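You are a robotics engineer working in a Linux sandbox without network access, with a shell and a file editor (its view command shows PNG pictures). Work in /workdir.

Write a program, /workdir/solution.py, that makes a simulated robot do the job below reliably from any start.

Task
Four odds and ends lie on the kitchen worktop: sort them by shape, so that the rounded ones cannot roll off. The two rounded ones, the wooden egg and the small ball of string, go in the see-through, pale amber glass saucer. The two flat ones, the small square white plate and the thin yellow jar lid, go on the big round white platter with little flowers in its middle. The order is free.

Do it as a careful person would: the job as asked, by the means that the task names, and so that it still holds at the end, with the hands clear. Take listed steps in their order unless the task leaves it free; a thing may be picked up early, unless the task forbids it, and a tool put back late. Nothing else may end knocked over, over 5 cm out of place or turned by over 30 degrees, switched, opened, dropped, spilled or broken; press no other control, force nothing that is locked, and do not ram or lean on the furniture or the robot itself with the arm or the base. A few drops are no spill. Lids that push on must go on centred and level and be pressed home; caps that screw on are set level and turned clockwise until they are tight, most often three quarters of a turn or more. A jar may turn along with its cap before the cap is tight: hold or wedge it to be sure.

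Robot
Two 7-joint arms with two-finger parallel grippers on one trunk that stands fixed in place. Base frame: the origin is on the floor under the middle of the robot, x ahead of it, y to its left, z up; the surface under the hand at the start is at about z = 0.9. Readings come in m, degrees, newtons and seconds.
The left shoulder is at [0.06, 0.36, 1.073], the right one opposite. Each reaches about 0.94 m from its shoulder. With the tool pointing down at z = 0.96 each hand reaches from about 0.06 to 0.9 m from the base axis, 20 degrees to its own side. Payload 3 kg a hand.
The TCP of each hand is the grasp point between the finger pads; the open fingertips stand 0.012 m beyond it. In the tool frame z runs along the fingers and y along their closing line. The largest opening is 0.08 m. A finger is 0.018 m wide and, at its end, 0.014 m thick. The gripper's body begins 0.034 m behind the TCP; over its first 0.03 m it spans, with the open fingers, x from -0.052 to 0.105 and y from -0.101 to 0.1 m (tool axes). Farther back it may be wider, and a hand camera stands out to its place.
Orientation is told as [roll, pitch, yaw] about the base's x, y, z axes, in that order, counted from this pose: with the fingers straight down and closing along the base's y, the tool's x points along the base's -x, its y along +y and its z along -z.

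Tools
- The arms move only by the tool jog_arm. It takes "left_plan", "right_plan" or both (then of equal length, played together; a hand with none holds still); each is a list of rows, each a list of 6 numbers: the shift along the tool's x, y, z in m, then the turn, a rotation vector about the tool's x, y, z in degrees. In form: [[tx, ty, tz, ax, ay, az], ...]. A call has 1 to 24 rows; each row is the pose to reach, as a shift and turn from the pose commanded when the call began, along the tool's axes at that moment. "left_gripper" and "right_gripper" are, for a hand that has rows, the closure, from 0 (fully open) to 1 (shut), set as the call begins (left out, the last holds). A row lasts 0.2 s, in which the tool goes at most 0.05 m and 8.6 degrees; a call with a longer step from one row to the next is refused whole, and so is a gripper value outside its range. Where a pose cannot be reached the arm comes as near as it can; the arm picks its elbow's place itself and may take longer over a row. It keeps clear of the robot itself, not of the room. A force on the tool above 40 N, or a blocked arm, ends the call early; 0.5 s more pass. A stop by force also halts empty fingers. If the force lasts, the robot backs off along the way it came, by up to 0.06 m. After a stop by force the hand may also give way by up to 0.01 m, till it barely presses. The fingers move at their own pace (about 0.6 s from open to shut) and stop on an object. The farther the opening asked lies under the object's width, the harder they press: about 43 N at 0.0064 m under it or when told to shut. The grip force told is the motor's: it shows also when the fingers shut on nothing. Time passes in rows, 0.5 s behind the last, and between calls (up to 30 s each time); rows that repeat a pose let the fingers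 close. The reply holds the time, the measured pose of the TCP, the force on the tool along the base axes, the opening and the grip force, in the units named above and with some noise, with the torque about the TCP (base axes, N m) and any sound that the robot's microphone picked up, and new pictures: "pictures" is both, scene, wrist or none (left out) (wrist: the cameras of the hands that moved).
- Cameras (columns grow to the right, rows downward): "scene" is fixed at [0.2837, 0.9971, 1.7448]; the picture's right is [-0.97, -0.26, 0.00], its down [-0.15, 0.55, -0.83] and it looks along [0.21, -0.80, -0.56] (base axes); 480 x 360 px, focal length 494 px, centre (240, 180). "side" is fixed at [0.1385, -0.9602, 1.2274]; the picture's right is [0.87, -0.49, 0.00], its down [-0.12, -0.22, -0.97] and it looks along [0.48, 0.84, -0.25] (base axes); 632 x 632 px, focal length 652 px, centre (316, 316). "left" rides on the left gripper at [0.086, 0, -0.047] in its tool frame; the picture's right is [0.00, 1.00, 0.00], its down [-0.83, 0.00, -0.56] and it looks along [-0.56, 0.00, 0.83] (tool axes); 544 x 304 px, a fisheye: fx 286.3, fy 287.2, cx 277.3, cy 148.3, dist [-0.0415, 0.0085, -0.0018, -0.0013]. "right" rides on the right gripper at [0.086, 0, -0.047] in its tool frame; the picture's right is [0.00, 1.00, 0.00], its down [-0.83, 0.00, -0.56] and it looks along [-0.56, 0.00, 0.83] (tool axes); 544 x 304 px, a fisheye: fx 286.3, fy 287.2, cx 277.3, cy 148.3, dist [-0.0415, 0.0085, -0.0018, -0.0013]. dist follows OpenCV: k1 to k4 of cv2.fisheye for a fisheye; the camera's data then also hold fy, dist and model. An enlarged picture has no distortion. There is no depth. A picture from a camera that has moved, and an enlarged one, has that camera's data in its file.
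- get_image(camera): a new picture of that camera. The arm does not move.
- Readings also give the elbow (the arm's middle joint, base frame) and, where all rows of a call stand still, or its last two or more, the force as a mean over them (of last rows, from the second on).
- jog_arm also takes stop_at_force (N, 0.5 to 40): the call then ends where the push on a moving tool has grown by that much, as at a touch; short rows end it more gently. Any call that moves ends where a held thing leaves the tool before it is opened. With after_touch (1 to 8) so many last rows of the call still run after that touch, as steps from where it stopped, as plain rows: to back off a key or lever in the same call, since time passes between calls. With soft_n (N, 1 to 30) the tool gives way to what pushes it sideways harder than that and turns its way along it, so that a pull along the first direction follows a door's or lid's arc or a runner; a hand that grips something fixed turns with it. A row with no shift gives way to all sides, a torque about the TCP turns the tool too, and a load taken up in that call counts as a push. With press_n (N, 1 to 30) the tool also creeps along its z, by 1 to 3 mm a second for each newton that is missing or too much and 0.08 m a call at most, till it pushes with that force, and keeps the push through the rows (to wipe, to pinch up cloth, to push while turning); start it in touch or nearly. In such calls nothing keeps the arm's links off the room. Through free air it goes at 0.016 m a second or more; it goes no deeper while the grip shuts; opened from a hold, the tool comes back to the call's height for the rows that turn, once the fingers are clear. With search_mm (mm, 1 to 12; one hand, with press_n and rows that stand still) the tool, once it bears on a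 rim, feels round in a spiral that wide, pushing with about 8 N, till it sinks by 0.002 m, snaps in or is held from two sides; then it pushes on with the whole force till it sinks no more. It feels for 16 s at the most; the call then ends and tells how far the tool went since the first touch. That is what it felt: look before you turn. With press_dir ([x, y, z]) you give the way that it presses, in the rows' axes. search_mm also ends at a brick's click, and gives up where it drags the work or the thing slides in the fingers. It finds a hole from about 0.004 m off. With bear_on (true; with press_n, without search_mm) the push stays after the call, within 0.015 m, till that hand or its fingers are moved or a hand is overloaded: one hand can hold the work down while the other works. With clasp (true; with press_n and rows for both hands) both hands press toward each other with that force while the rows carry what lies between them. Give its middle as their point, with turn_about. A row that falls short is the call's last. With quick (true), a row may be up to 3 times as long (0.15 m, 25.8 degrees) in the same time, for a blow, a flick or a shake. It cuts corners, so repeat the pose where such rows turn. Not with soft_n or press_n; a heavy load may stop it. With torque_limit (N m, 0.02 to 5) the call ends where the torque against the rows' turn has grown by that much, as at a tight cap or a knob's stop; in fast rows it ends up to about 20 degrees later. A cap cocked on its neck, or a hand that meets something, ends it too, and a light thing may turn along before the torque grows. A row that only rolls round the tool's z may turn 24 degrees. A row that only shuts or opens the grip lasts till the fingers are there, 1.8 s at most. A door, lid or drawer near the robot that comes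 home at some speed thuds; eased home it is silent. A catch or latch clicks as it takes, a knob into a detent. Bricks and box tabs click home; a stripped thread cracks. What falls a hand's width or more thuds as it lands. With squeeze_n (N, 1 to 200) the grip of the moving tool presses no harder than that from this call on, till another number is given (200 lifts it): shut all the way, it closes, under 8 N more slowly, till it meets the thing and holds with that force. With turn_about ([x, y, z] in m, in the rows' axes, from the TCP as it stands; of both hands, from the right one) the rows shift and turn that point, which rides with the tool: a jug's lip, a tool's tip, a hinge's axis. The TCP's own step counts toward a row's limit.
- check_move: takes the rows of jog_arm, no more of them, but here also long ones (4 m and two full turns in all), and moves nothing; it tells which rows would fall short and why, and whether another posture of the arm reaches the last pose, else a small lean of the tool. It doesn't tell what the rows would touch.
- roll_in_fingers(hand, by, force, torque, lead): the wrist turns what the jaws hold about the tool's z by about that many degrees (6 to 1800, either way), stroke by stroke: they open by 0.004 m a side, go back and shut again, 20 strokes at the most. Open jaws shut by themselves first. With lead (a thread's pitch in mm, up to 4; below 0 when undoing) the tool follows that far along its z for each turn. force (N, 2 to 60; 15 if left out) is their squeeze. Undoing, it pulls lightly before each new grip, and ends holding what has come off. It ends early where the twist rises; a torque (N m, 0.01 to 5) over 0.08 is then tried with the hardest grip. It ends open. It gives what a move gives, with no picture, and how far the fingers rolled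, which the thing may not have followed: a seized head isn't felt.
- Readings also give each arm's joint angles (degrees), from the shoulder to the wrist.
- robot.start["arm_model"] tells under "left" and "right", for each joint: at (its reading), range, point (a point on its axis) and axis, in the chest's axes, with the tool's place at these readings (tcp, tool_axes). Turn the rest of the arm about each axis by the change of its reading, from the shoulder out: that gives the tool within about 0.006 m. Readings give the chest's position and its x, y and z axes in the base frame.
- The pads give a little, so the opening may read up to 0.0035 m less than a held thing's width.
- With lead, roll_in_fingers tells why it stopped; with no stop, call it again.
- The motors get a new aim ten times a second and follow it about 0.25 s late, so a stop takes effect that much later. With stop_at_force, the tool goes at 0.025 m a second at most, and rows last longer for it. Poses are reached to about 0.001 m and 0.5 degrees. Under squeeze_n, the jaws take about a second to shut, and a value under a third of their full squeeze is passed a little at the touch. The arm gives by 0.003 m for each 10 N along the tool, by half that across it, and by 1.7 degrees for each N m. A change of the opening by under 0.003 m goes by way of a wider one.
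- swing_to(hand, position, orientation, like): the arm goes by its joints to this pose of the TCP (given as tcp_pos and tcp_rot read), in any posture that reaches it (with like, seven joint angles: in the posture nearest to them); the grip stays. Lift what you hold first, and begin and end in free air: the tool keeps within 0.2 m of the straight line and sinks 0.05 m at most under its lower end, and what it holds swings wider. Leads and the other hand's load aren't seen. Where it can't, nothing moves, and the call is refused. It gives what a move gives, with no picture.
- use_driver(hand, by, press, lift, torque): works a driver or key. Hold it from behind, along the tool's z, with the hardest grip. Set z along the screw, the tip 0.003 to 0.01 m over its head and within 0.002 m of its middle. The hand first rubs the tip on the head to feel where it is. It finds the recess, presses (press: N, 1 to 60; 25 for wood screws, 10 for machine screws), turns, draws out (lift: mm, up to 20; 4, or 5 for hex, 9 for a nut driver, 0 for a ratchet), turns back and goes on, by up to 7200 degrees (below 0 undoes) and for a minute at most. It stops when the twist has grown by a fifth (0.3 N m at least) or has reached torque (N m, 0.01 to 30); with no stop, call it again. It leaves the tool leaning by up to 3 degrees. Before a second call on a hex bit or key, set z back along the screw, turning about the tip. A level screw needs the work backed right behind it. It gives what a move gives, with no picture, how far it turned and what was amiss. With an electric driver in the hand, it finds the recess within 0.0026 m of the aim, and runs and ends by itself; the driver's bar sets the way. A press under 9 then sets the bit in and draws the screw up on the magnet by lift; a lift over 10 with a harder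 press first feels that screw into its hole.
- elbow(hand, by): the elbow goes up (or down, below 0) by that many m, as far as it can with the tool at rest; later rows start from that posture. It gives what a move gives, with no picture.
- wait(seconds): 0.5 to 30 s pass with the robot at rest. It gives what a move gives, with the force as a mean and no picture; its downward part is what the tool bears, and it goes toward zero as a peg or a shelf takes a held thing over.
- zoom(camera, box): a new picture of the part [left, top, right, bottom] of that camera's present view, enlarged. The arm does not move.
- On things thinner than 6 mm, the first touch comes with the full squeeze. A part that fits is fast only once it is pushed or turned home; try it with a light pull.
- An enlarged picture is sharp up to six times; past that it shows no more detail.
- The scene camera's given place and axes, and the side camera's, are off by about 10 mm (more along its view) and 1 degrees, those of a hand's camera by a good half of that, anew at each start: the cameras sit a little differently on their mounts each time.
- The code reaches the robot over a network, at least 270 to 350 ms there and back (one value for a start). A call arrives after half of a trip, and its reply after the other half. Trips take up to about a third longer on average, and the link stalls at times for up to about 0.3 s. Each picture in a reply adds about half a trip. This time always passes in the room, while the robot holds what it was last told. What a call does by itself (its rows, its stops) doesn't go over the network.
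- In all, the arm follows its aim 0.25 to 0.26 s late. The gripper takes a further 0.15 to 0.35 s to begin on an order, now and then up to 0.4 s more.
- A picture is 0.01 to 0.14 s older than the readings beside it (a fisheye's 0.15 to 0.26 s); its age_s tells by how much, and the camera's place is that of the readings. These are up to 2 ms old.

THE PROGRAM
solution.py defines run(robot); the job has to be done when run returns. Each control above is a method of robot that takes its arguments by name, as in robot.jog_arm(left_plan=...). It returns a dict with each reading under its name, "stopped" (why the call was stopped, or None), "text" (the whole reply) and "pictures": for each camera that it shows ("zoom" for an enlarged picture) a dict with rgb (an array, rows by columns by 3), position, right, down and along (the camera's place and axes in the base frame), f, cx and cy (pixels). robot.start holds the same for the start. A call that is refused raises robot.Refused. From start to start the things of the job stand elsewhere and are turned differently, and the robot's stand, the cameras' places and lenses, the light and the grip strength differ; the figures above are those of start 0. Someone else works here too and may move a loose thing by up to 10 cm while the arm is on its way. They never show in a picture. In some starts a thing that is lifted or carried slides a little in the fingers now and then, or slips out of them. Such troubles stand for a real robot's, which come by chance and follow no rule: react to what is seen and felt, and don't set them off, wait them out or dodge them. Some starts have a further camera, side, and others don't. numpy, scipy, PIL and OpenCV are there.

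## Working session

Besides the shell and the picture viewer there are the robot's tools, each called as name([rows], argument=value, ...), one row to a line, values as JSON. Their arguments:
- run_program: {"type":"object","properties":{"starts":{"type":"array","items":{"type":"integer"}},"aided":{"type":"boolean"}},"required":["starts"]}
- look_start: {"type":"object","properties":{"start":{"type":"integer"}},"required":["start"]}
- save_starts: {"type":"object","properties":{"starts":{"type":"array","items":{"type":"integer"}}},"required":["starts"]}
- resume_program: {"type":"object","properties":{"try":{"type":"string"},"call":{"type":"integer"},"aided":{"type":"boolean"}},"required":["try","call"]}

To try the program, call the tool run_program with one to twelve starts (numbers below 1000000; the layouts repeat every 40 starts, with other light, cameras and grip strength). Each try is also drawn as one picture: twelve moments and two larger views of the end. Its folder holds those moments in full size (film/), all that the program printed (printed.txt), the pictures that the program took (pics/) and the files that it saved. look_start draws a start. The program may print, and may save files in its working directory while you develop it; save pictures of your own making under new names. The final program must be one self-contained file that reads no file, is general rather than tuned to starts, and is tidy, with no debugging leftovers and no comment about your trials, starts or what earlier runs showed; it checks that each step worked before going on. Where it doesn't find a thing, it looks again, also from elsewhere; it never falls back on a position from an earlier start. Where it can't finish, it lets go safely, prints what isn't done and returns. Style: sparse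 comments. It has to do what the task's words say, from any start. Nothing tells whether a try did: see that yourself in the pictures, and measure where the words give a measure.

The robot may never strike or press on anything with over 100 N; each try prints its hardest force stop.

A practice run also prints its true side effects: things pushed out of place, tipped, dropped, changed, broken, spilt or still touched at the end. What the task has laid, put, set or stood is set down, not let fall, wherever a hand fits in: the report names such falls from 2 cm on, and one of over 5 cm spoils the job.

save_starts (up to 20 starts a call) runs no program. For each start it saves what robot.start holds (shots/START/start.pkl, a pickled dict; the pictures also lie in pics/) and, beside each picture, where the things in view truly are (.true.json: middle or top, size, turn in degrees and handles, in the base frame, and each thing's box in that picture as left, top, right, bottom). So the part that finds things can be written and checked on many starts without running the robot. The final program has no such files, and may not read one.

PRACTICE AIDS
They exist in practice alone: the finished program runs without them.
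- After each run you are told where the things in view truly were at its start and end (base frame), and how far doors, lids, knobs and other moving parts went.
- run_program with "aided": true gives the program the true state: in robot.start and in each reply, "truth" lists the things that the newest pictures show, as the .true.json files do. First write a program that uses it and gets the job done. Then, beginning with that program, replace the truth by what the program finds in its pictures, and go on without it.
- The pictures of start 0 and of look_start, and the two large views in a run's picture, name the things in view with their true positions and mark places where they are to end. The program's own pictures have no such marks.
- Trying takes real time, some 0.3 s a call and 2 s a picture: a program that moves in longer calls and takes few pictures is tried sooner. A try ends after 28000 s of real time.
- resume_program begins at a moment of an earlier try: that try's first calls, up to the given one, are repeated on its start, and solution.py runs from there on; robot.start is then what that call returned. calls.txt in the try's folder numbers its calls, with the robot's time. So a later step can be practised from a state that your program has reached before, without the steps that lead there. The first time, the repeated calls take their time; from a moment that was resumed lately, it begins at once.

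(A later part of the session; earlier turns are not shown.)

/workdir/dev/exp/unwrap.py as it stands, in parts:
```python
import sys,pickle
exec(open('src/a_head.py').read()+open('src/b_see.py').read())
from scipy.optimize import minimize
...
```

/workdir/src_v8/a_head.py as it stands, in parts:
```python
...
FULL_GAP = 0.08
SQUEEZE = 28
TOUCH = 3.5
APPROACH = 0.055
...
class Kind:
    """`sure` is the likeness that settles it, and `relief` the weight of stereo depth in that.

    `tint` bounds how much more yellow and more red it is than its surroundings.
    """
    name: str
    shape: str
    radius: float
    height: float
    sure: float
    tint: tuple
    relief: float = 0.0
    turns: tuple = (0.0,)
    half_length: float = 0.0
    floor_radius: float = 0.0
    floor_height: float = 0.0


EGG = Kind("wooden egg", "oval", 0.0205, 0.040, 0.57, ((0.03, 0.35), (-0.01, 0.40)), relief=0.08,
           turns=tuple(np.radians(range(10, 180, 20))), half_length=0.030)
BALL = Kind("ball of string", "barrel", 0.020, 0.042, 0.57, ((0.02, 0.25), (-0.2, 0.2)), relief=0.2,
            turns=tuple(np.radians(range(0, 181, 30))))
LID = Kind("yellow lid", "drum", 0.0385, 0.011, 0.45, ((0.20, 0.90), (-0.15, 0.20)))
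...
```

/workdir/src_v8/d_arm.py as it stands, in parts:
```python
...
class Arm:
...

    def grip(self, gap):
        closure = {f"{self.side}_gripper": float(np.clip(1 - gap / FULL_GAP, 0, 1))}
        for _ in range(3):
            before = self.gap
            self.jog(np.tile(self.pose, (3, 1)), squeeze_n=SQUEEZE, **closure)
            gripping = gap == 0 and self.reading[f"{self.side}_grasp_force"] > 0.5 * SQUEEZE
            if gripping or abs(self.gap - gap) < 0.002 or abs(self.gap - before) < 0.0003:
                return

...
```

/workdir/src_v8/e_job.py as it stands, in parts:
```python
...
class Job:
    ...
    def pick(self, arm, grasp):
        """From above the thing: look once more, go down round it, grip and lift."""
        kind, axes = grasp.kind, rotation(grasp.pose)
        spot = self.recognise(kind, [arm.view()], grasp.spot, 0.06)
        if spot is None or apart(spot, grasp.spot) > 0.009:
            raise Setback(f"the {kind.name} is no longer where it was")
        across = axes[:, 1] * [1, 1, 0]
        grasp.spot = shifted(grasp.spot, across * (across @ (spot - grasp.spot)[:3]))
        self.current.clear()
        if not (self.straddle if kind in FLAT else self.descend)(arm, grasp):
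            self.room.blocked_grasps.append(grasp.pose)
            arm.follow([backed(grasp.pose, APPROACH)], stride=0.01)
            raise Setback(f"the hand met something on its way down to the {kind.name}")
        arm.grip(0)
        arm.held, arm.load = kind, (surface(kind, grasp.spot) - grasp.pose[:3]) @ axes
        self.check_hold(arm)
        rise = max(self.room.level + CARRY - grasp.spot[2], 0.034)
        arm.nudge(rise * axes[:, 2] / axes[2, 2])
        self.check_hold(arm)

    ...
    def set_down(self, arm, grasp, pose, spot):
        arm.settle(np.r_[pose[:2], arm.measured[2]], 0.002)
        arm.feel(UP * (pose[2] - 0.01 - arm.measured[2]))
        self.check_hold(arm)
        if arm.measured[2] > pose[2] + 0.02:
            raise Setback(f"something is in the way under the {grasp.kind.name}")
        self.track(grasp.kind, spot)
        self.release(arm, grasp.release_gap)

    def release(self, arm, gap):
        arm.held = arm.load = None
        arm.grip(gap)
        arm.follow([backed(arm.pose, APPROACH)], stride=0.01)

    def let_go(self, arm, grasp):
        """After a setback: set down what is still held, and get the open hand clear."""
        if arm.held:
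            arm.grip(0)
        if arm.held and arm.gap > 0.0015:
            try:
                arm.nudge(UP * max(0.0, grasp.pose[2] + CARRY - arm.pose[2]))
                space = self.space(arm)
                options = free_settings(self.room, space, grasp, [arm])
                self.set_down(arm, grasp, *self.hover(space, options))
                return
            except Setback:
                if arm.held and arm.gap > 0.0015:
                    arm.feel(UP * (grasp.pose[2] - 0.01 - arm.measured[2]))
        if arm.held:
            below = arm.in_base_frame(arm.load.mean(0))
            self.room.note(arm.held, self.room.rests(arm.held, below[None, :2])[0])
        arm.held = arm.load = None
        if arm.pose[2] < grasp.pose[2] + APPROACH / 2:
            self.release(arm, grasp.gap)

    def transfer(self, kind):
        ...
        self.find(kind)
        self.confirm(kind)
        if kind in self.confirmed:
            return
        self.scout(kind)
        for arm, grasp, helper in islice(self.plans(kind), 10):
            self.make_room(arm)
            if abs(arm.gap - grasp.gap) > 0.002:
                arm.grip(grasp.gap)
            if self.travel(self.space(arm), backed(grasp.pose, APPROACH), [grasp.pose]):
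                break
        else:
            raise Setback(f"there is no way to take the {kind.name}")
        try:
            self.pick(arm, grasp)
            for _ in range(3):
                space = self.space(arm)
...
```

```bash
cd /workdir && cat src/b_see.py src/c_room.py
```

```text
# ---------------------------------------------------------------------------------- pictures

def colour(rgb):
    """Log brightness, yellowness and redness."""
    r, g, b = np.moveaxis(np.log(np.float32(rgb) + 10), -1, 0)
    return np.stack([(r + g + b) / 3, g - b - 1.2 * (r - g), r - g], -1)


class View:
    """One undistorted picture of a hand camera; `hidden` holds point sets that block it."""

    def __init__(self, picture, mount, hidden):
        self.rgb = picture["rgb"]
        self.f = picture["f"]
        self.middle = complex(picture["cx"] - 0.5, picture["cy"] - 0.5)
        u, _, v = np.linalg.svd(np.stack([picture[k] for k in ("right", "down", "along")], 1))
        self.given_axes, self.given_origin = u @ v, np.array(picture["position"])
        self.mount, self.pair = mount, None
        blocked = np.zeros(self.rgb.shape[:2], np.uint8)
        for points in hidden:
            pixels, depth = self.project(points)
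            pixels = pixels[depth > 0.01]
            if len(pixels) > 2:
                hull = cv2.convexHull(np.int32(np.stack([pixels.real, pixels.imag], 1)))
                cv2.fillConvexPoly(blocked, hull, 1)
        self.open = cv2.dilate(blocked, np.ones((25, 25), np.uint8)) == 0
        self.open[[0, -1]] = self.open[:, [0, -1]] = False

    @property
    def axes(self):
        return self.given_axes @ self.mount.turn

    @property
    def origin(self):
        return self.given_origin + self.given_axes @ self.mount.shift

    def project(self, points):
        """Pixels as complex numbers (column + i row), and depths."""
        local = np.float32(points - self.origin) @ np.float32(self.axes)
        scale = np.float32(self.f) / np.maximum(local[..., 2], 1e-3)
        return (local[..., 0] + 1j * local[..., 1]) * scale + self.middle, local[..., 2]

    def index(self, pixels):
        rows, columns = self.open.shape
        return (np.clip(pixels.imag + 0.5, 0, rows - 1).astype(np.int32),
                np.clip(pixels.real + 0.5, 0, columns - 1).astype(np.int32))

    def rays(self, pixels):
        slope = (pixels - self.middle) / self.f
        return np.stack([slope.real, slope.imag, np.ones(slope.shape)], -1)

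    @cached_property
    def edges(self):
        """Edge direction (doubled angle, length up to 127), finely and coarsely smoothed."""
        channels = colour(cv2.GaussianBlur(np.float32(self.rgb), (0, 0), 0.7))
        channels *= np.float32([1.0, 0.7, 1.5]) / 32
        x, y = cv2.Scharr(channels, -1, 1, 0), cv2.Scharr(channels, -1, 0, 1)
        xx, yy, xy = (np.einsum("ijk,ijk->ij", *slopes) for slopes in ((x, x), (y, y), (x, y)))
        tensor = np.dstack([xx - yy, 2 * xy, xx + yy + 0.012 ** 2])
        smoothed = (cv2.GaussianBlur(tensor, (0, 0), sigma) for sigma in (0.7, 1.8))
        return [np.uint8(128.5 + 127 * t[..., :2] / t[..., 2:]) for t in smoothed]

    def edges_at(self, pixels, fine):
        """As complex numbers of length up to 1."""
        where = np.complex64(pixels)[..., None].view(np.float32)
        values = cv2.remap(self.edges[0 if fine else 1], where, None, cv2.INTER_LINEAR)
        return ((np.float32(values) - 128) / 127).view(np.complex64)[..., 0]

    @cached_property
    def features(self):
        grey = cv2.createCLAHE(2.0, (4, 4)).apply(cv2.cvtColor(self.rgb, cv2.COLOR_RGB2GRAY))
        sift = cv2.SIFT_create(1500, contrastThreshold=0.015, enable_precise_upscale=True)
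        points, codes = sift.detectAndCompute(grey, np.uint8(self.open))
        rays = self.rays(np.array([complex(*p.pt) for p in points], complex))
        return rays, unit(codes) if points else None


class Mount:
    """How a hand camera really sits, from features that its views share and the level worktop."""
    USUAL_ERROR = np.repeat([0.005, 0.01], 3)

    def __init__(self):
        self.error = np.zeros(6)
        self.shift, self.turn = np.zeros(3), np.eye(3)
        self.views, self.pairs, self.rays = [], np.zeros((0, 2), int), np.zeros((0, 2, 3))
        self.ground, self.seen_in = np.zeros((0, 3)), np.zeros(0, int)

    def stereo(self, views):
        """The depth of two views; the first few pairs also serve to calibrate the camera."""
        if len(self.views) >= 20:
            return Stereo(*views)
        for view in views:
            self.add(view)
        self.solve()
        pair = Stereo(*views)
        ground = pair.local[abs(pair.points[:, 2] - WORKTOP_Z) < 0.03][::100]
        self.ground = np.r_[self.ground, ground]
        self.seen_in = np.r_[self.seen_in, np.full(len(ground), self.views.index(pair.view))]
        self.solve()
        return pair

    def add(self, view):
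        rays, codes = view.features
        for i, other in list(enumerate(self.views))[-8:]:
            moved = np.linalg.norm(other.given_origin - view.given_origin) > 0.02
            if moved and min(len(rays), len(other.features[0])) > 10:
                unlike = 1 - other.features[1] @ codes.T
                nearest, least = unlike.argmin(1), unlike.min(1)
                unlike[np.arange(len(unlike)), nearest] = 2
                good = np.flatnonzero(least < 0.6 * unlike.min(1))
                good = good[::len(good) // 150 + 1]
                matched = np.stack([other.features[0][good], rays[nearest[good]]], 1)
                self.rays = np.r_[self.rays, matched]
                self.pairs = np.r_[self.pairs, np.tile([i, len(self.views)], (len(good), 1))]
        self.views.append(view)

    def misses(self, error):
        """By how many pixels matched rays pass each other, and how high the ground points lie."""
        given = np.array([view.given_axes for view in self.views])
        axes = given @ Rotation.from_rotvec(error[3:]).as_matrix()
        eyes = np.array([view.given_origin for view in self.views]) + given @ error[:3]
        a, b = unit(np.einsum("npij,npj->pni", axes[self.pairs], self.rays))
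        base = eyes[self.pairs[:, 1]] - eyes[self.pairs[:, 0]]
        spread = np.sqrt((np.cross(base, a) ** 2 + np.cross(base, b) ** 2).sum(1))
        heights = (axes[self.seen_in, 2] * self.ground).sum(1) + eyes[self.seen_in, 2]
        return np.r_[self.views[0].f * (np.cross(a, b) * base).sum(1) / spread,
                     (heights - WORKTOP_Z) / 0.007]

    def solve(self):
        """Gauss-Newton steps that trust the far-off misses less and less."""
        for scale in (4.0, 2.0, 1.0, 0.5, 0.3, 0.3):
            misses = self.misses(self.error)
            slopes = [(self.misses(self.error + step) - misses) / 1e-5 for step in 1e-5 * np.eye(6)]
            weights = 1 / (1 + (misses / scale) ** 2)
            system = np.r_[np.transpose(slopes) * weights[:, None], np.diag(1 / self.USUAL_ERROR)]
            wanted = np.r_[misses * weights, self.error / self.USUAL_ERROR]
            self.error = self.error - np.linalg.lstsq(system, wanted, rcond=None)[0]
        self.shift, self.turn = self.error[:3], Rotation.from_rotvec(self.error[3:]).as_matrix()


class Stereo:
    """Depth from two views that lie side by side; it is kept in the pixels of `view`."""

    def __init__(self, view, other):
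        if (other.origin - view.origin) @ view.axes[:, 0] < 0:
            view, other = other, view
        base = other.origin - view.origin
        down = unit(np.cross(view.axes[:, 2], base))
        level = np.stack([unit(base), down, np.cross(unit(base), down)], 1)
        lens = np.array([[view.f, 0, view.middle.real], [0, view.f, view.middle.imag], [0, 0, 1]])
        size = view.open.shape[::-1]
        warps = [lens @ level.T @ v.axes @ np.linalg.inv(lens) for v in (view, other)]
        left, right = (cv2.warpPerspective(self.texture(v), w, size)
                       for v, w in zip((view, other), warps))
        shift = self.match(left, right)
        shift = cv2.warpPerspective(shift, warps[0], size,
                                    flags=cv2.INTER_NEAREST | cv2.WARP_INVERSE_MAP)
        shift = np.where((shift > 12) & view.open, shift, np.nan)[::2, ::2]
        rows, columns = 2 * np.indices(shift.shape)
        rays = view.rays(columns + 1j * rows)
        self.view, self.base, view.pair = view, np.linalg.norm(base), self
        self.depth = np.float32(view.f * self.base / shift / (rays @ (view.axes.T @ level[:, 2])))
        self.local = np.float32(rays * self.depth[..., None])[np.isfinite(shift)]

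    @staticmethod
    def texture(view):
        brightness = colour(cv2.GaussianBlur(np.float32(view.rgb), (0, 0), 0.7))[..., 0]
        detail = brightness - cv2.GaussianBlur(brightness, (0, 0), 4)
        detail /= np.sqrt(cv2.GaussianBlur(detail * detail, (0, 0), 4)) + 0.012
        return detail * view.open

    @staticmethod
    def match(left, right, span=128):
        matcher = cv2.StereoSGBM_create(0, span, 7, P1=400, P2=3200, disp12MaxDiff=1,
                                        preFilterCap=40, uniquenessRatio=12,
                                        mode=cv2.STEREO_SGBM_MODE_HH)
        padded = np.uint8(np.clip(128 + 50 * np.pad([left, right], ((0, 0), (16, 16), (span, 0))),
                                  0, 255))
        raw = np.vstack([matcher.compute(*padded[:, top:top + 160])[16:-16, span:]
                         for top in range(0, len(left), 128)])
        rows, columns = np.indices(raw.shape, np.float32)
        moved = cv2.remap(right, columns - raw / np.float32(16), rows, cv2.INTER_LINEAR)
        both, first, second = (cv2.blur(i, (9, 9)) for i in (left * moved, left ** 2, moved ** 2))
        raw[both < 0.6 * np.sqrt(abs(first * second) + 1e-6)] = 0
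        return cv2.filterSpeckles(raw, 0, 150, 16)[0] / np.float32(16)

    @property
    def points(self):
        return self.local @ self.view.axes.T + self.view.origin

    def beyond(self, points):
        """How far behind the points a surface is seen, in units of the accuracy; NaN if none is."""
        pixels, depth = self.view.project(points)
        accuracy = 0.004 + 0.7 * depth ** 2 / (self.view.f * self.base)
        rows, columns = self.view.index(pixels)
        seen = np.where(depth > 0.05, self.depth[rows // 2, columns // 2], np.nan)
        return (seen - depth) / accuracy

    def votes(self, points):
        """For points on a surface that is seen, against those seen through; more if near."""
        beyond, squares = self.beyond(points), ((points - self.view.origin) ** 2).sum(1)
        return ((abs(beyond) < 1) - 1.0 * (beyond > 1.5)) / squares


# ---------------------------------------------------------------------------- finding things

def outline(kind, spots, eye, count):
    """The contour that a thing shows to a camera at `eye`, for each of the spots."""
    circle = np.insert(heading(np.linspace(0, 2 * np.pi, count, endpoint=False)), 2, 0, 1)
    axes = thing_axes(spots)
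    middle = spots[:, None, :3] + kind.height / 2 * axes[:, 2:]
    if kind.shape == "barrel":
        axes = np.where(spots[:, 3, None, None] == 0, axes, np.roll(axes, -1, 1))
    return middle + contour(kind, circle, (eye - middle) @ axes.transpose(0, 2, 1)) @ axes


def contour(kind, circle, sight):
    """The contour in the thing's own axes and from its middle, where the camera is at `sight`."""
    if kind.shape == "oval":
        sizes = np.array([kind.half_length, kind.radius, kind.height / 2])
        sight = sight / sizes
        near = 1 / (sight ** 2).sum(2, keepdims=True)
        first = unit(np.cross(sight, [0.01, 0.02, 1.0]))
        ring = circle[:, :1] * first + circle[:, 1:2] * unit(np.cross(sight, first))
        return (sight * near + np.sqrt(abs(1 - near)) * ring) * sizes
    if kind.shape == "square":
        circle = np.clip(1.15 * circle / abs(circle).max(1, keepdims=True), -0.98, 0.98)
    if kind.shape in ("square", "dish"):
        return kind.radius * circle + UP * (kind.height / 2 - 0.0015)
    sight = sight * np.copysign(1, sight[..., 2:])
    facing = np.clip(2.6 * circle @ unit(sight * [1, 1, 0] + 1e-9).transpose(0, 2, 1), -1, 1)
    if kind.shape == "drum":
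        return kind.radius * circle - UP * 0.39 * kind.height * facing
    rounding = 0.6 * kind.radius
    core = (kind.radius - rounding) * circle - UP * (kind.height / 2 - rounding) * facing
    return core + rounding * unit(np.cross(np.roll(core, -1, 1) - np.roll(core, 1, 1), sight))


def match(kind, spots, views, fine):
    """How well the outline at each spot follows the edges of the views, from about 0 to 1."""
    total, weight = np.zeros(len(spots)), np.full(len(spots), 0.25)
    up = thing_axes(spots)[:, 2]
    for view in views:
        pixels, depth = view.project(spots[:, :3])
        sight = view.origin - spots[:, :3]
        distance = np.linalg.norm(sight, axis=1)
        face_on = np.clip(3 * (sight * up).sum(1) / distance - 0.5, 0, 1)
        inside = abs(pixels - view.middle) < view.f * (1.3 + kind.radius / distance)
        some = np.flatnonzero(inside & (depth > 0.04) & (distance < 0.85))
        if not len(some):
            continue
        pixels, _ = view.project(outline(kind, spots[some], view.origin, 96 if fine else 32))
        tangent = (np.roll(pixels, 1, 1) - np.roll(pixels, -1, 1)) ** 2
        seen = view.open[view.index(pixels)]
        nearness = (face_on * np.minimum(0.35 / distance, 1.5) ** 2)[some]
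        agreement = -(view.edges_at(pixels, fine) * tangent.conj()).real / (abs(tangent) + 1e-9)
        total[some] += nearness * (seen * agreement).mean(1)
        weight[some] += nearness * np.sqrt(seen.mean(1))
    return total / weight


def tint(kind, spot, views):
    """Colour inside the outline less the colour just outside it."""
    steps, weights = [], []
    for view in views:
        pixels, depth = view.project(outline(kind, spot[None], view.origin, 32)[0])
        middle = pixels.mean()
        inner, outer = (view.index(middle + np.outer(k, pixels - middle).ravel())
                        for k in ((0.3, 0.5, 0.7), 1 + np.array([0.012, 0.02]) / kind.radius))
        if depth.min() > 0.03 and min(view.open[inner].mean(), view.open[outer].mean()) > 0.4:
            inner, outer = (np.median(colour(view.rgb[i][view.open[i]]), 0) for i in (inner, outer))
            steps.append(inner - outer)
            weights.append(depth.mean() ** -2)
    return np.average(steps, 0, weights) if steps else np.zeros(3)


def refine(kind, spot, views):
    for step in (0.002, 0.0007, 0.00025):
        line = np.arange(-2, 3) * step
        turns = line[::2] / kind.radius * (2 if kind is EGG else 1) if spot[3] else 0
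        spots = spot + np.transpose(grid(line, line, 0, turns, 0, 0))
        for _ in range(3):
            scores = match(kind, spots, views, True)
            best = spots[scores.argmax()]
            if np.allclose(best, spot):
                break
            spots, spot = spots + best - spot, best
    return spot, scores.max()


def candidates(kind, spots, views, count):
    """The best few of the spots, refined, each with the score of its outline."""
    batches = np.array_split(spots, len(spots) // 2000 + 1)
    scores = np.hstack([match(kind, batch, views, False) for batch in batches])
    found = []
    while len(found) < count and len(scores) and scores.max() > 0.15:
        spot = spots[scores.argmax()]
        scores[apart(spots, spot) < 0.016] = 0
        found.append(refine(kind, spot, views))
    return found


def relief(kind, spot, views):
    """From 1 where stereo sees just the thing's surface to -1 where it sees something else."""
    points, total, weight = surface(kind, spot), 0.0, 1e-6
    outward = unit(points - spot[:3] - UP * kind.height / 2)
    for view in views:
        if view.pair:
            facing = points[(outward * unit(view.origin - points)).sum(1) > 0.35]
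            miss = abs(view.pair.beyond(facing))
            nearness = np.isfinite(miss).any() / ((spot[:3] - view.origin) ** 2).sum()
            total += nearness * ((miss < 1).sum() - (miss > 1.5).sum()) / max(len(miss), 1)
            weight += nearness
    return total / weight


def likeness(kind, spot, score, views):
    """The outline's score, less a penalty for the wrong colour, and with the evidence of depth."""
    low, high = np.array(kind.tint).T
    steps = tint(kind, spot, views)[1:]
    off_colour = np.maximum(0, np.maximum(low - steps, steps - high)).sum()
    return score - 1.5 * off_colour + kind.relief * relief(kind, spot, views)


def distinct_likeness(kind, spot, score, views):
    """As likeness, but egg and ball must each fit the place better than the other does."""
    value = likeness(kind, spot, score, views)
    if kind in ROUNDED and value > 0.2:
        rival, line = PARTNERS[kind], np.arange(-3, 4) * 0.003
        spots = np.transpose(grid(spot[0] + line, spot[1] + line, spot[2], rival.turns, 0, 0))
        for fit in candidates(rival, spots, views, 1):
            value -= 2 * max(0.0, likeness(rival, *fit, views) - value)
    return value


def detect(kind, spots, views, count, known):
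    """(likeness, spot) pairs, best first; close to a `known` spot a fair outline is enough."""
    fits = candidates(kind, spots, views, count)
    if known is not None:
        fits += candidates(kind, spots[apart(spots, known) < 0.015], views, 1)
    found = []
    for spot, score in sorted(fits, key=lambda fit: -fit[1]):
        if all(apart(spot, other) > kind.radius for _, other in found):
            trust = 0.0 if known is None else np.exp(-(apart(spot, known) / 0.03) ** 2)
            value = (trust * (score + kind.sure - LIKELY)
                     + (1 - trust) * distinct_likeness(kind, spot, score, views))
            found.append((value, spot))
    return sorted(found, key=lambda pair: -pair[0])

# ---------------------------------------------------------------------------------- the room

def solid(points, level):
    """The points without the specks that false stereo matches leave in the air."""
    if not len(points):
        return points
    cells = tuple(np.int32((points - points.min(0)) / 0.008).T)
    filled = np.zeros(np.max(cells, 1) + 1, bool)
    filled[cells] = True
    group = ndimage.label(filled, np.ones((3, 3, 3)))[0][cells]
    size, low = np.bincount(group), np.bincount(group, points[:, 2] < level + 0.03)
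    return points[(size >= np.where(low > 0, 8, 40))[group]]


class Room:
    """The worktop, what stands on it, and where the things of the job were last seen."""
    CELL, CORNER, SHAPE = 0.005, np.array([-0.1, -1.2]), (280, 480)

    def __init__(self):
        self.level = WORKTOP_Z
        self.pairs, self.spots, self.history, self.blocked_grasps = [], {}, [], []
        self.points = self.raised = np.zeros((0, 3))

    def add(self, pair, limbs):
        points = pair.points
        keep = (points[:, 2] > self.level - 0.03) & (points[:, 2] < self.level + 0.5)
        keep &= (apart(points, (0, 0)) < 1.25) & (cKDTree(limbs).query(points)[0] > 0.13)
        keep = np.flatnonzero(keep)
        pair.local = pair.local[keep[thinned(points[keep], 0.004)]]
        self.pairs.append(pair)
        self.points = np.vstack([p.points for p in self.pairs])
        heights = self.points[:, 2]
        if (abs(heights - self.level) < 0.01).sum() > 2000:
            for band in (0.02, 0.008, 0.004):
                self.level = np.median(heights[abs(heights - self.level) < band])
        raised = self.points[heights > self.level + 0.014]
        raised = raised[thinned(raised, 0.005)]
        self.raised = raised[sum(p.votes(raised) for p in self.pairs) > 0.5]

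    def views(self):
        return [pair.view for pair in self.pairs[-24:]]

    def note(self, kind, spot):
        self.spots[kind] = spot
        self.history.append((kind, spot))

    def clutter(self):
        """Raised points that do not belong to a thing of the job, where it is or has been."""
        points = self.raised
        for kind, spot in self.history:
            beside = apart(points, spot) > extent(kind, ALL_ROUND).max() + 0.012
            points = points[beside | (points[:, 2] > spot[2] + 0.06)]
        return solid(points, self.level)

    def obstacles(self, *ignored):
        things = [surface(kind, spot) for kind, spot in self.spots.items() if kind not in ignored]
        return np.vstack([self.clutter(), *things])

    def rests(self, kind, places):
        """The spots where a thing would lie at these places; a flat one tilts on a dish's rim."""
        spots = np.c_[places, np.full(len(places), self.level), np.zeros((len(places), 3))]
        span = 0.93 * kind.radius if kind in FLAT else 0.001
        for dish in DISHES:
            if kind not in DISHES and dish in self.spots:
                outward, rim = places - self.spots[dish][:2] + 1e-9, dish.radius
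                middle = np.linalg.norm(outward, axis=1)
                inner = np.where((middle - span < rim) & (rim < middle), rim, middle - span)
                outer = np.where((middle <= rim) & (rim < middle + span), rim, middle + span)
                slope = (dish_height(dish, outer) - dish_height(dish, inner)) / (outer - inner)
                spots[:, 2] += dish_height(dish, inner) + slope * (middle - inner)
                spots[:, 4:] -= (kind in FLAT) * np.sin(np.arctan(slope))[:, None] * unit(outward)
        return spots

    def worktop(self, bare=False):
        """Places on the worktop, or on its bare parts, and how far inside the edges they are."""
        tolerance, hole = (0.005, 0.04) if bare else (0.03, 0.075)
        points = self.points[abs(self.points[:, 2] - self.level) < tolerance]
        cells = np.int32((points[:, :2] - self.CORNER) / self.CELL)
        cells = cells[((cells >= 0) & (cells < self.SHAPE)).all(1)]
        seen = np.zeros(self.SHAPE, np.uint8)
        seen[tuple(cells.T)] = 1
        seen = cv2.morphologyEx(seen, cv2.MORPH_CLOSE, np.ones((int(hole / self.CELL) | 1,) * 2))
        seen = seen if bare else ndimage.binary_fill_holes(seen)
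        inside = ndimage.distance_transform_edt(seen)[seen > 0] * self.CELL
        return (np.argwhere(seen) + 0.5) * self.CELL + self.CORNER, inside

    def holds(self, dish, kind):
        if dish not in self.spots or kind not in self.spots:
            return False
        return reach(kind, self.spots[kind], self.spots[dish]).max() < dish.radius - 0.004


class Space:
    """Tells how much room an arm's hand, and what it holds, has among some obstacle points."""
    ROUNDING = 0.005

    def __init__(self, arm, room, points, ample):
        self.arm, self.room, self.points, self.ample = arm, room, np.float32(points), ample
        self.tree = cKDTree(points, balanced_tree=False)

    def nearest(self, points, limit):
        return self.tree.query(points, distance_upper_bound=limit)[0]

    def distances(self, poses, gaps):
        """From the hand at each pose to the nearest low and tall point; below 0 if inside."""
        middles, size = backed(poses, 0.11)[:, :3], 0.185 + self.ample
        around = (self.points > middles.min(0) - size) & (self.points < middles.max(0) + size)
        near, axes = self.points[around.all(1)], np.float32(rotation(poses).transpose(0, 2, 1))
        local = axes @ near.T - axes @ np.float32(poses[:, :3, None])
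        local[:, 1] = abs(local[:, 1])
        boxes = np.float32(HAND_BOXES)[..., None]
        close = (local > boxes.min((0, 1)) - self.ample) & (local < boxes.max((0, 1)) + self.ample)
        which, point = np.nonzero(close.all(1))
        from_tcp = np.ascontiguousarray(local[which, :, point].T)
        from_finger = from_tcp - np.float32(np.outer((0, 0.5, 0), gaps[which]))
        cores = zip(boxes[:, 0] + self.ROUNDING, boxes[:, 1] - self.ROUNDING)
        squares = [((points - np.clip(points, *core)) ** 2).sum(0)
                   for points, core in zip([from_finger] * 2 + [from_tcp] * len(boxes), cores)]
        distances = np.full((2, len(poses)), self.ample)
        tall = np.int32(near[point, 2] > self.room.level + TALL)
        np.minimum.at(distances, (tall, which),
                      np.sqrt(np.min(squares, 0), dtype=float) - self.ROUNDING)
        return distances

    def clearance(self, poses, gaps, load=None):
        """For each pose, the room to low things and to tall ones, up to `ample`."""
        gaps, turns = np.broadcast_to(gaps, len(poses)), rotation(poses)
        low, high = hand_boxes(gaps)
        up = turns[:, None, 2].copy()
        up[..., 1] = -abs(up[..., 1])
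        lowest = poses[:, 2:3] - self.room.level + np.minimum(low * up, high * up).sum(2)
        below, beside = self.distances(poses, gaps)
        below = np.minimum(below, lowest[:, 2:].min(1))
        below[lowest[:, :2].min(1) <= 0] = -self.ROUNDING
        if load is not None:
            held = load @ turns.transpose(0, 2, 1) + poses[:, None, :3]
            below = np.minimum(below, self.nearest(held, self.ample).min(1))
        wrist = self.nearest(self.arm.wrist(poses), 0.085 + self.ample) - 0.085
        return np.c_[below, np.minimum(beside, wrist)]

    def ranked(self, poses, costs, gaps, least):
        """Indices of reachable poses with enough clearance, cheapest and roomiest first."""
        gaps = np.broadcast_to(gaps, len(poses))
        costs = costs + 1000 * np.maximum(0, self.arm.span(poses) - EASY_SPAN)
        order = np.argsort(costs)[:np.isfinite(costs).sum()]
        order = order[self.arm.leeway(poses[order]) > 0][:4000] if len(order) else order
        waiting = []
        for first in range(0, len(order), 40):
            some = order[first:first + 40]
            while waiting and waiting[0][0] <= costs[some[0]]:
                yield heapq.heappop(waiting)[1]
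            rooms = self.clearance(poses[some], gaps[some])
            tightness = 8 * (1 - rooms / self.ample) ** 2 + 600 * np.maximum(0, 0.006 - rooms)
            for j in np.flatnonzero(rooms.min(1) >= least):
                heapq.heappush(waiting, (costs[some[j]] + tightness[j].sum(), some[j]))
        while waiting:
            yield heapq.heappop(waiting)[1]

    def approachable(self, poses, costs, gaps, least):
        """As ranked, but only poses that the hand can come to and leave along its fingers."""
        gaps, backs = np.broadcast_to(gaps, len(poses)), np.linspace(0, APPROACH, 5)[1:, None]
        for i in self.ranked(poses, costs, gaps, least):
            if self.clearance(backed(poses[i], backs), gaps[i]).min() >= least:
                yield i

    def ways(self, goal):
        """Waypoints to the goal, best first; what is held should stay well over the worktop."""
        ends = np.array([self.arm.pose, goal])
        outward = ends[:, :2] - self.arm.shoulder[:2]
        spare = np.maximum(np.linalg.norm(outward, axis=1, keepdims=True) - 0.36, 0)
        across = np.cross(UP, ends[1, :3] - ends[0, :3]) / (apart(*ends) + 0.01)
        asides = (0, 0.05, -0.05, 0.1, -0.1) if self.arm.held else (0,)
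        ways, costs = [], []
        for rise, back, aside in product((0, 0.02, 0.05, 0.09, 0.14, 0.2), (0, 0.05, 0.11, 0.2),
                                         asides):
            corners = ends.copy()
            corners[:, 2] = np.maximum(ends[:, 2], ends[:, 2].min() + rise)
            corners[:, :2] -= np.minimum(back, spare) * unit(outward)
            bend = [shifted(corners.mean(0), aside * across)] if aside else []
            ways.append([corners[0], *bend, corners[1], goal])
            costs.append(6 * rise + back + abs(aside))
        if self.arm.held:
            places, inside = self.room.worktop()
            safe = cKDTree(np.r_[places[inside > 0.065], ends[:, :2]])
            costs = np.add(costs, [10 * safe.query(np.array(way)[:, :2])[0].max() for way in ways])
        return [ways[i] for i in np.argsort(costs, kind="stable")]

    def route(self, goal, onward=()):
        """The best clear way to the goal, or None; it may be tight only near tight ends."""
        arm = self.arm
        ends = np.array([arm.pose, goal])
        at_ends = self.clearance(ends, arm.gap, arm.load) - 0.002
        least_leeway = min(-1.0, arm.leeway(arm.pose) - 0.2)

        def clear(way):
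            poses = between([arm.pose, *way], 0.01, 5)
            from_ends = np.linalg.norm(poses[:, None, :3] - ends[:, :3], axis=2, keepdims=True)
            needed = np.minimum((at_ends + 0.1 * from_ends).min(1), 0.56 * self.ample)
            return (arm.leeway(poses).min() > least_leeway
                    and (self.clearance(poses, arm.gap, arm.load) >= needed).all())

        ways = islice(filter(clear, self.ways(goal)), 4)
        return next((way for way in ways if arm.can_follow([*way, *onward])), None)
```

```bash
cd /workdir && python3 - <<'EOF'
import re
def sub(path, old, new, count=1):
    s=open(path).read(); assert s.count(old)>=1,(path,old); open(path,'w').write(s.replace(old,new))
sub('src/a_head.py','SQUEEZE = 28\n','')
sub('src/a_head.py','    floor_height: float = 0.0\n\n','    floor_height: float = 0.0\n    squeeze: float = 28.0\n\n')
sub('src/a_head.py','half_length=0.030)','half_length=0.030, squeeze=12.0)')
sub('src/a_head.py','turns=tuple(np.radians(range(0, 181, 30))))','turns=tuple(np.radians(range(0, 181, 30))), squeeze=12.0)')
sub('src/d_arm.py','def grip(self, gap):','def grip(self, gap, squeeze):')
sub('src/d_arm.py','squeeze_n=SQUEEZE','squeeze_n=squeeze')
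sub('src/d_arm.py','> 0.5 * SQUEEZE','> 0.5 * squeeze')
sub('src/e_job.py','''        arm.grip(0)
        arm.held, arm.load''','''        arm.grip(0, kind.squeeze)
        arm.held, arm.load''')
sub('src/e_job.py','self.release(arm, grasp.release_gap)','self.release(arm, grasp.kind, grasp.release_gap)')
sub('src/e_job.py','''    def release(self, arm, gap):
        arm.held = arm.load = None
        arm.grip(gap)''','''    @staticmethod
    def release(arm, kind, gap):
        arm.held = arm.load = None
        arm.grip(gap, kind.squeeze)''')
sub('src/e_job.py','''            arm.grip(0)
        if arm.held and''','''            arm.grip(0, grasp.kind.squeeze)
        if arm.held and''')
sub('src/e_job.py','self.release(arm, grasp.gap)','self.release(arm, grasp.kind, grasp.gap)')
sub('src/e_job.py','arm.grip(grasp.gap)','arm.grip(grasp.gap, kind.squeeze)')
EOF
grep -n "grip(\|release(" src/*.py; ./build.sh dev; cat dev/t_slip.py | head -40; for r in 023 024 026; do python3 dev/t_slip.py $r; done
```

```text
src/d_arm.py:144:    def grip(self, gap, squeeze):
src/e_job.py:363:        arm.grip(0, kind.squeeze)
src/e_job.py:418:        self.release(arm, grasp.kind, grasp.release_gap)
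src/e_job.py:421:    def release(arm, kind, gap):
src/e_job.py:423:        arm.grip(gap, kind.squeeze)
src/e_job.py:429:            arm.grip(0, grasp.kind.squeeze)
src/e_job.py:445:            self.release(arm, grasp.kind, grasp.gap)
src/e_job.py:458:                arm.grip(grasp.gap, kind.squeeze)
1506 solution.py
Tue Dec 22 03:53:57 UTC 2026
import glob,re,sys,ast
for f in sorted(sum((glob.glob(f'runs/{p}_*/trace.txt') for p in sys.argv[1:]),[])):
    L=open(f).read().split('\n'); out=[]
    for i,l in enumerate(L):
        if l.startswith('pick'):
            kind=re.search(r'(plate|lid|egg|ball)',l).group(1); gaps=[]; res='-'; z0=None; t0=None
            pz=float(re.search(r'\[[^\]]*, ([\d.]+)\]',l).group(1))
            for j in range(i+1,len(L)):
                m=L[j]
                g=re.match(r'   #\d+ t([\d.]+) \w n(\d+) (\[.*?\]) (\[.*?\]) gap ([\d.-]+) ([\d.-]+)',m)
                if m.startswith('set_down'): sz=float(re.search(r'\[[^\]]*, ([\d.]+)\]',m).group(1))
                if g:
                    z=ast.literal_eval(g.group(3))[2]
                    if "'gripper': 1.0" in m and z0 is None: z0=z; t0=float(g.group(1)); F=g.group(6)
                    if z0: gaps.append(float(g.group(5))*1000)
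                    if z0 and ('left the tool' in m or gaps[-1]<1): res=f'SLIP(z{(z-z0)*1000:.0f})'; break
                    if z0 and 'TOUCH' in m: res=f'dz{((z-sz)-(z0-pz))*1000:+.1f}'; gaps.pop(); break
                if m.startswith(('inspect','transfer')): break
            if z0:
                gg=[x for x in gaps if x>1] or [0]
                out.append(f"{kind} {res} g{gg[0]:.1f}"+(f">{gg[-1]:.1f}" if abs(gg[-1]-gg[0])>0.5 else ''))
    print(f[5:-10],'F',F,' | '.join(out))
023_start83 F 29.9 plate dz+0.2 g4.0 | lid dz+1.0 g76.6 | lid dz-1.2 g76.0 | egg dz+0.0 g59.2 | ball dz-0.2 g38.6
023_start84 F 24.5 plate dz+0.1 g4.0 | lid dz+0.0 g76.6 | lid dz+0.2 g76.6 | lid dz+0.0 g76.6 | egg dz+0.1 g41.7 | ball dz+0.0 g39.1
023_start87 F 32.7 plate SLIP(z46) g4.0 | lid dz-0.1 g76.0 | lid dz+0.0 g76.3 | egg dz+0.1 g41.2 | ball dz+0.0 g38.8 | plate dz-1.3 g3.8
023_start92 F 25.1 plate dz+0.2 g4.4 | lid dz+3.3 g76.3 | egg dz+0.2 g59.2 | ball dz-0.3 g38.8
023_start94 F 24.1 plate SLIP(z47) g3.7 | plate dz+1.9 g3.7 | lid dz-0.2 g77.0 | lid dz+4.2 g76.6>75.9 | egg dz-0.3 g40.9 | ball dz+0.2 g38.4
023_start95 F 25.2 plate dz+0.0 g3.9 | lid dz-0.1 g76.0 | egg dz+0.3 g41.4 | ball dz-0.2 g38.4
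023_start97 F 21.4 plate dz-0.1 g4.1 | lid dz-0.2 g76.6 | lid dz+0.1 g76.5 | egg dz-0.1 g41.1 | ball dz-0.1 g38.4
023_start98 F 30.2 plate SLIP(z47) g4.1 | plate SLIP(z0) g0.0 | lid dz+7.7 g76.4>75.5 | egg dz-0.2 g39.6 | ball dz-0.1 g38.4 | plate dz+3.8 g4.0
024_start100 F 22.7 plate dz+0.2 g4.2 | lid dz-0.4 g76.5 | lid dz+0.0 g76.5 | egg dz-0.2 g41.3 | ball dz-0.1 g38.5
024_start101 F 23.2 plate dz-0.9 g4.1 | lid dz+0.6 g76.9>76.2 | lid dz-0.3 g76.5 | egg dz+0.1 g41.1 | ball dz+2.3 g38.6
024_start103 F 23.3 plate dz-0.1 g4.0 | lid dz-1.0 g76.7 | lid dz+0.0 g76.5 | egg SLIP(z47) g41.3>31.2 | egg dz-0.3 g41.3
024_start105 F 25.2 plate dz-0.2 g4.2 | lid dz-0.6 g76.5 | lid dz+0.0 g76.9 | egg dz-0.2 g41.3 | ball dz-0.3 g38.6
024_start106 F 28.4 plate dz-1.0 g4.3 | lid dz-0.1 g76.5 | egg dz-0.2 g41.0 | ball dz+0.0 g38.5
024_start107 F 25.0 plate dz+0.1 g4.0 | lid dz-0.3 g76.4 | lid dz+6.7 g76.4 | egg dz-0.1 g40.0 | ball dz+0.3 g38.6
024_start108 F 28.5 plate dz+0.0 g4.1 | lid dz-0.1 g76.5 | lid dz+4.3 g76.0 | egg dz-0.2 g41.1 | ball dz-0.2 g38.7
024_start99 F 25.7 plate dz-0.2 g4.0 | lid dz-0.1 g76.2 | egg dz+0.2 g41.3 | ball dz+0.3 g38.6
026_start109 F 30.7 plate dz+2.1 g3.8 | lid dz-0.9 g76.0 | egg dz+0.2 g40.7 | ball dz+0.1 g38.6
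026_start110 F 24.0 plate SLIP(z47) g4.3 | plate SLIP(z47) g4.1 | lid dz+0.0 g76.9 | lid dz+4.4 g76.3 | egg dz+0.0 g41.2 | ball dz+2.1 g39.0>38.3
026_start111 F 30.2 plate dz+0.2 g3.8 | lid dz+0.2 g76.2 | lid dz-0.3 g76.7 | egg dz-0.1 g59.2 | ball dz-0.2 g38.8
026_start113 F 27.4 plate dz-0.2 g3.9 | lid dz+0.0 g76.5 | lid SLIP(z16) g76.5>11.2 | egg SLIP(z46) g41.4 | egg dz+0.0 g42.2 | ball dz+1.8 g38.6
026_start114 F 29.9 plate dz+0.1 g3.9 | lid dz+0.3 g76.6 | egg dz+1.2 g41.2 | ball dz+10.7 g38.5>37.7
026_start116 F 19.6 plate SLIP(z45) g4.1 | plate dz-0.6 g4.2 | lid dz-0.2 g76.7 | lid dz+0.4 g76.8 | egg dz-0.1 g41.5 | ball dz+0.3 g39.0
026_start118 F 22.1 plate dz+0.3 g4.1 | lid dz-0.1 g76.8 | egg dz-0.3 g41.4 | ball SLIP(z46) g38.3 | ball dz-0.3 g38.7
026_start119 F 19.9 plate dz+0.8 g4.1 | lid dz-0.2 g76.4 | egg dz+0.0 g41.5 | ball dz-0.2 g38.8
```

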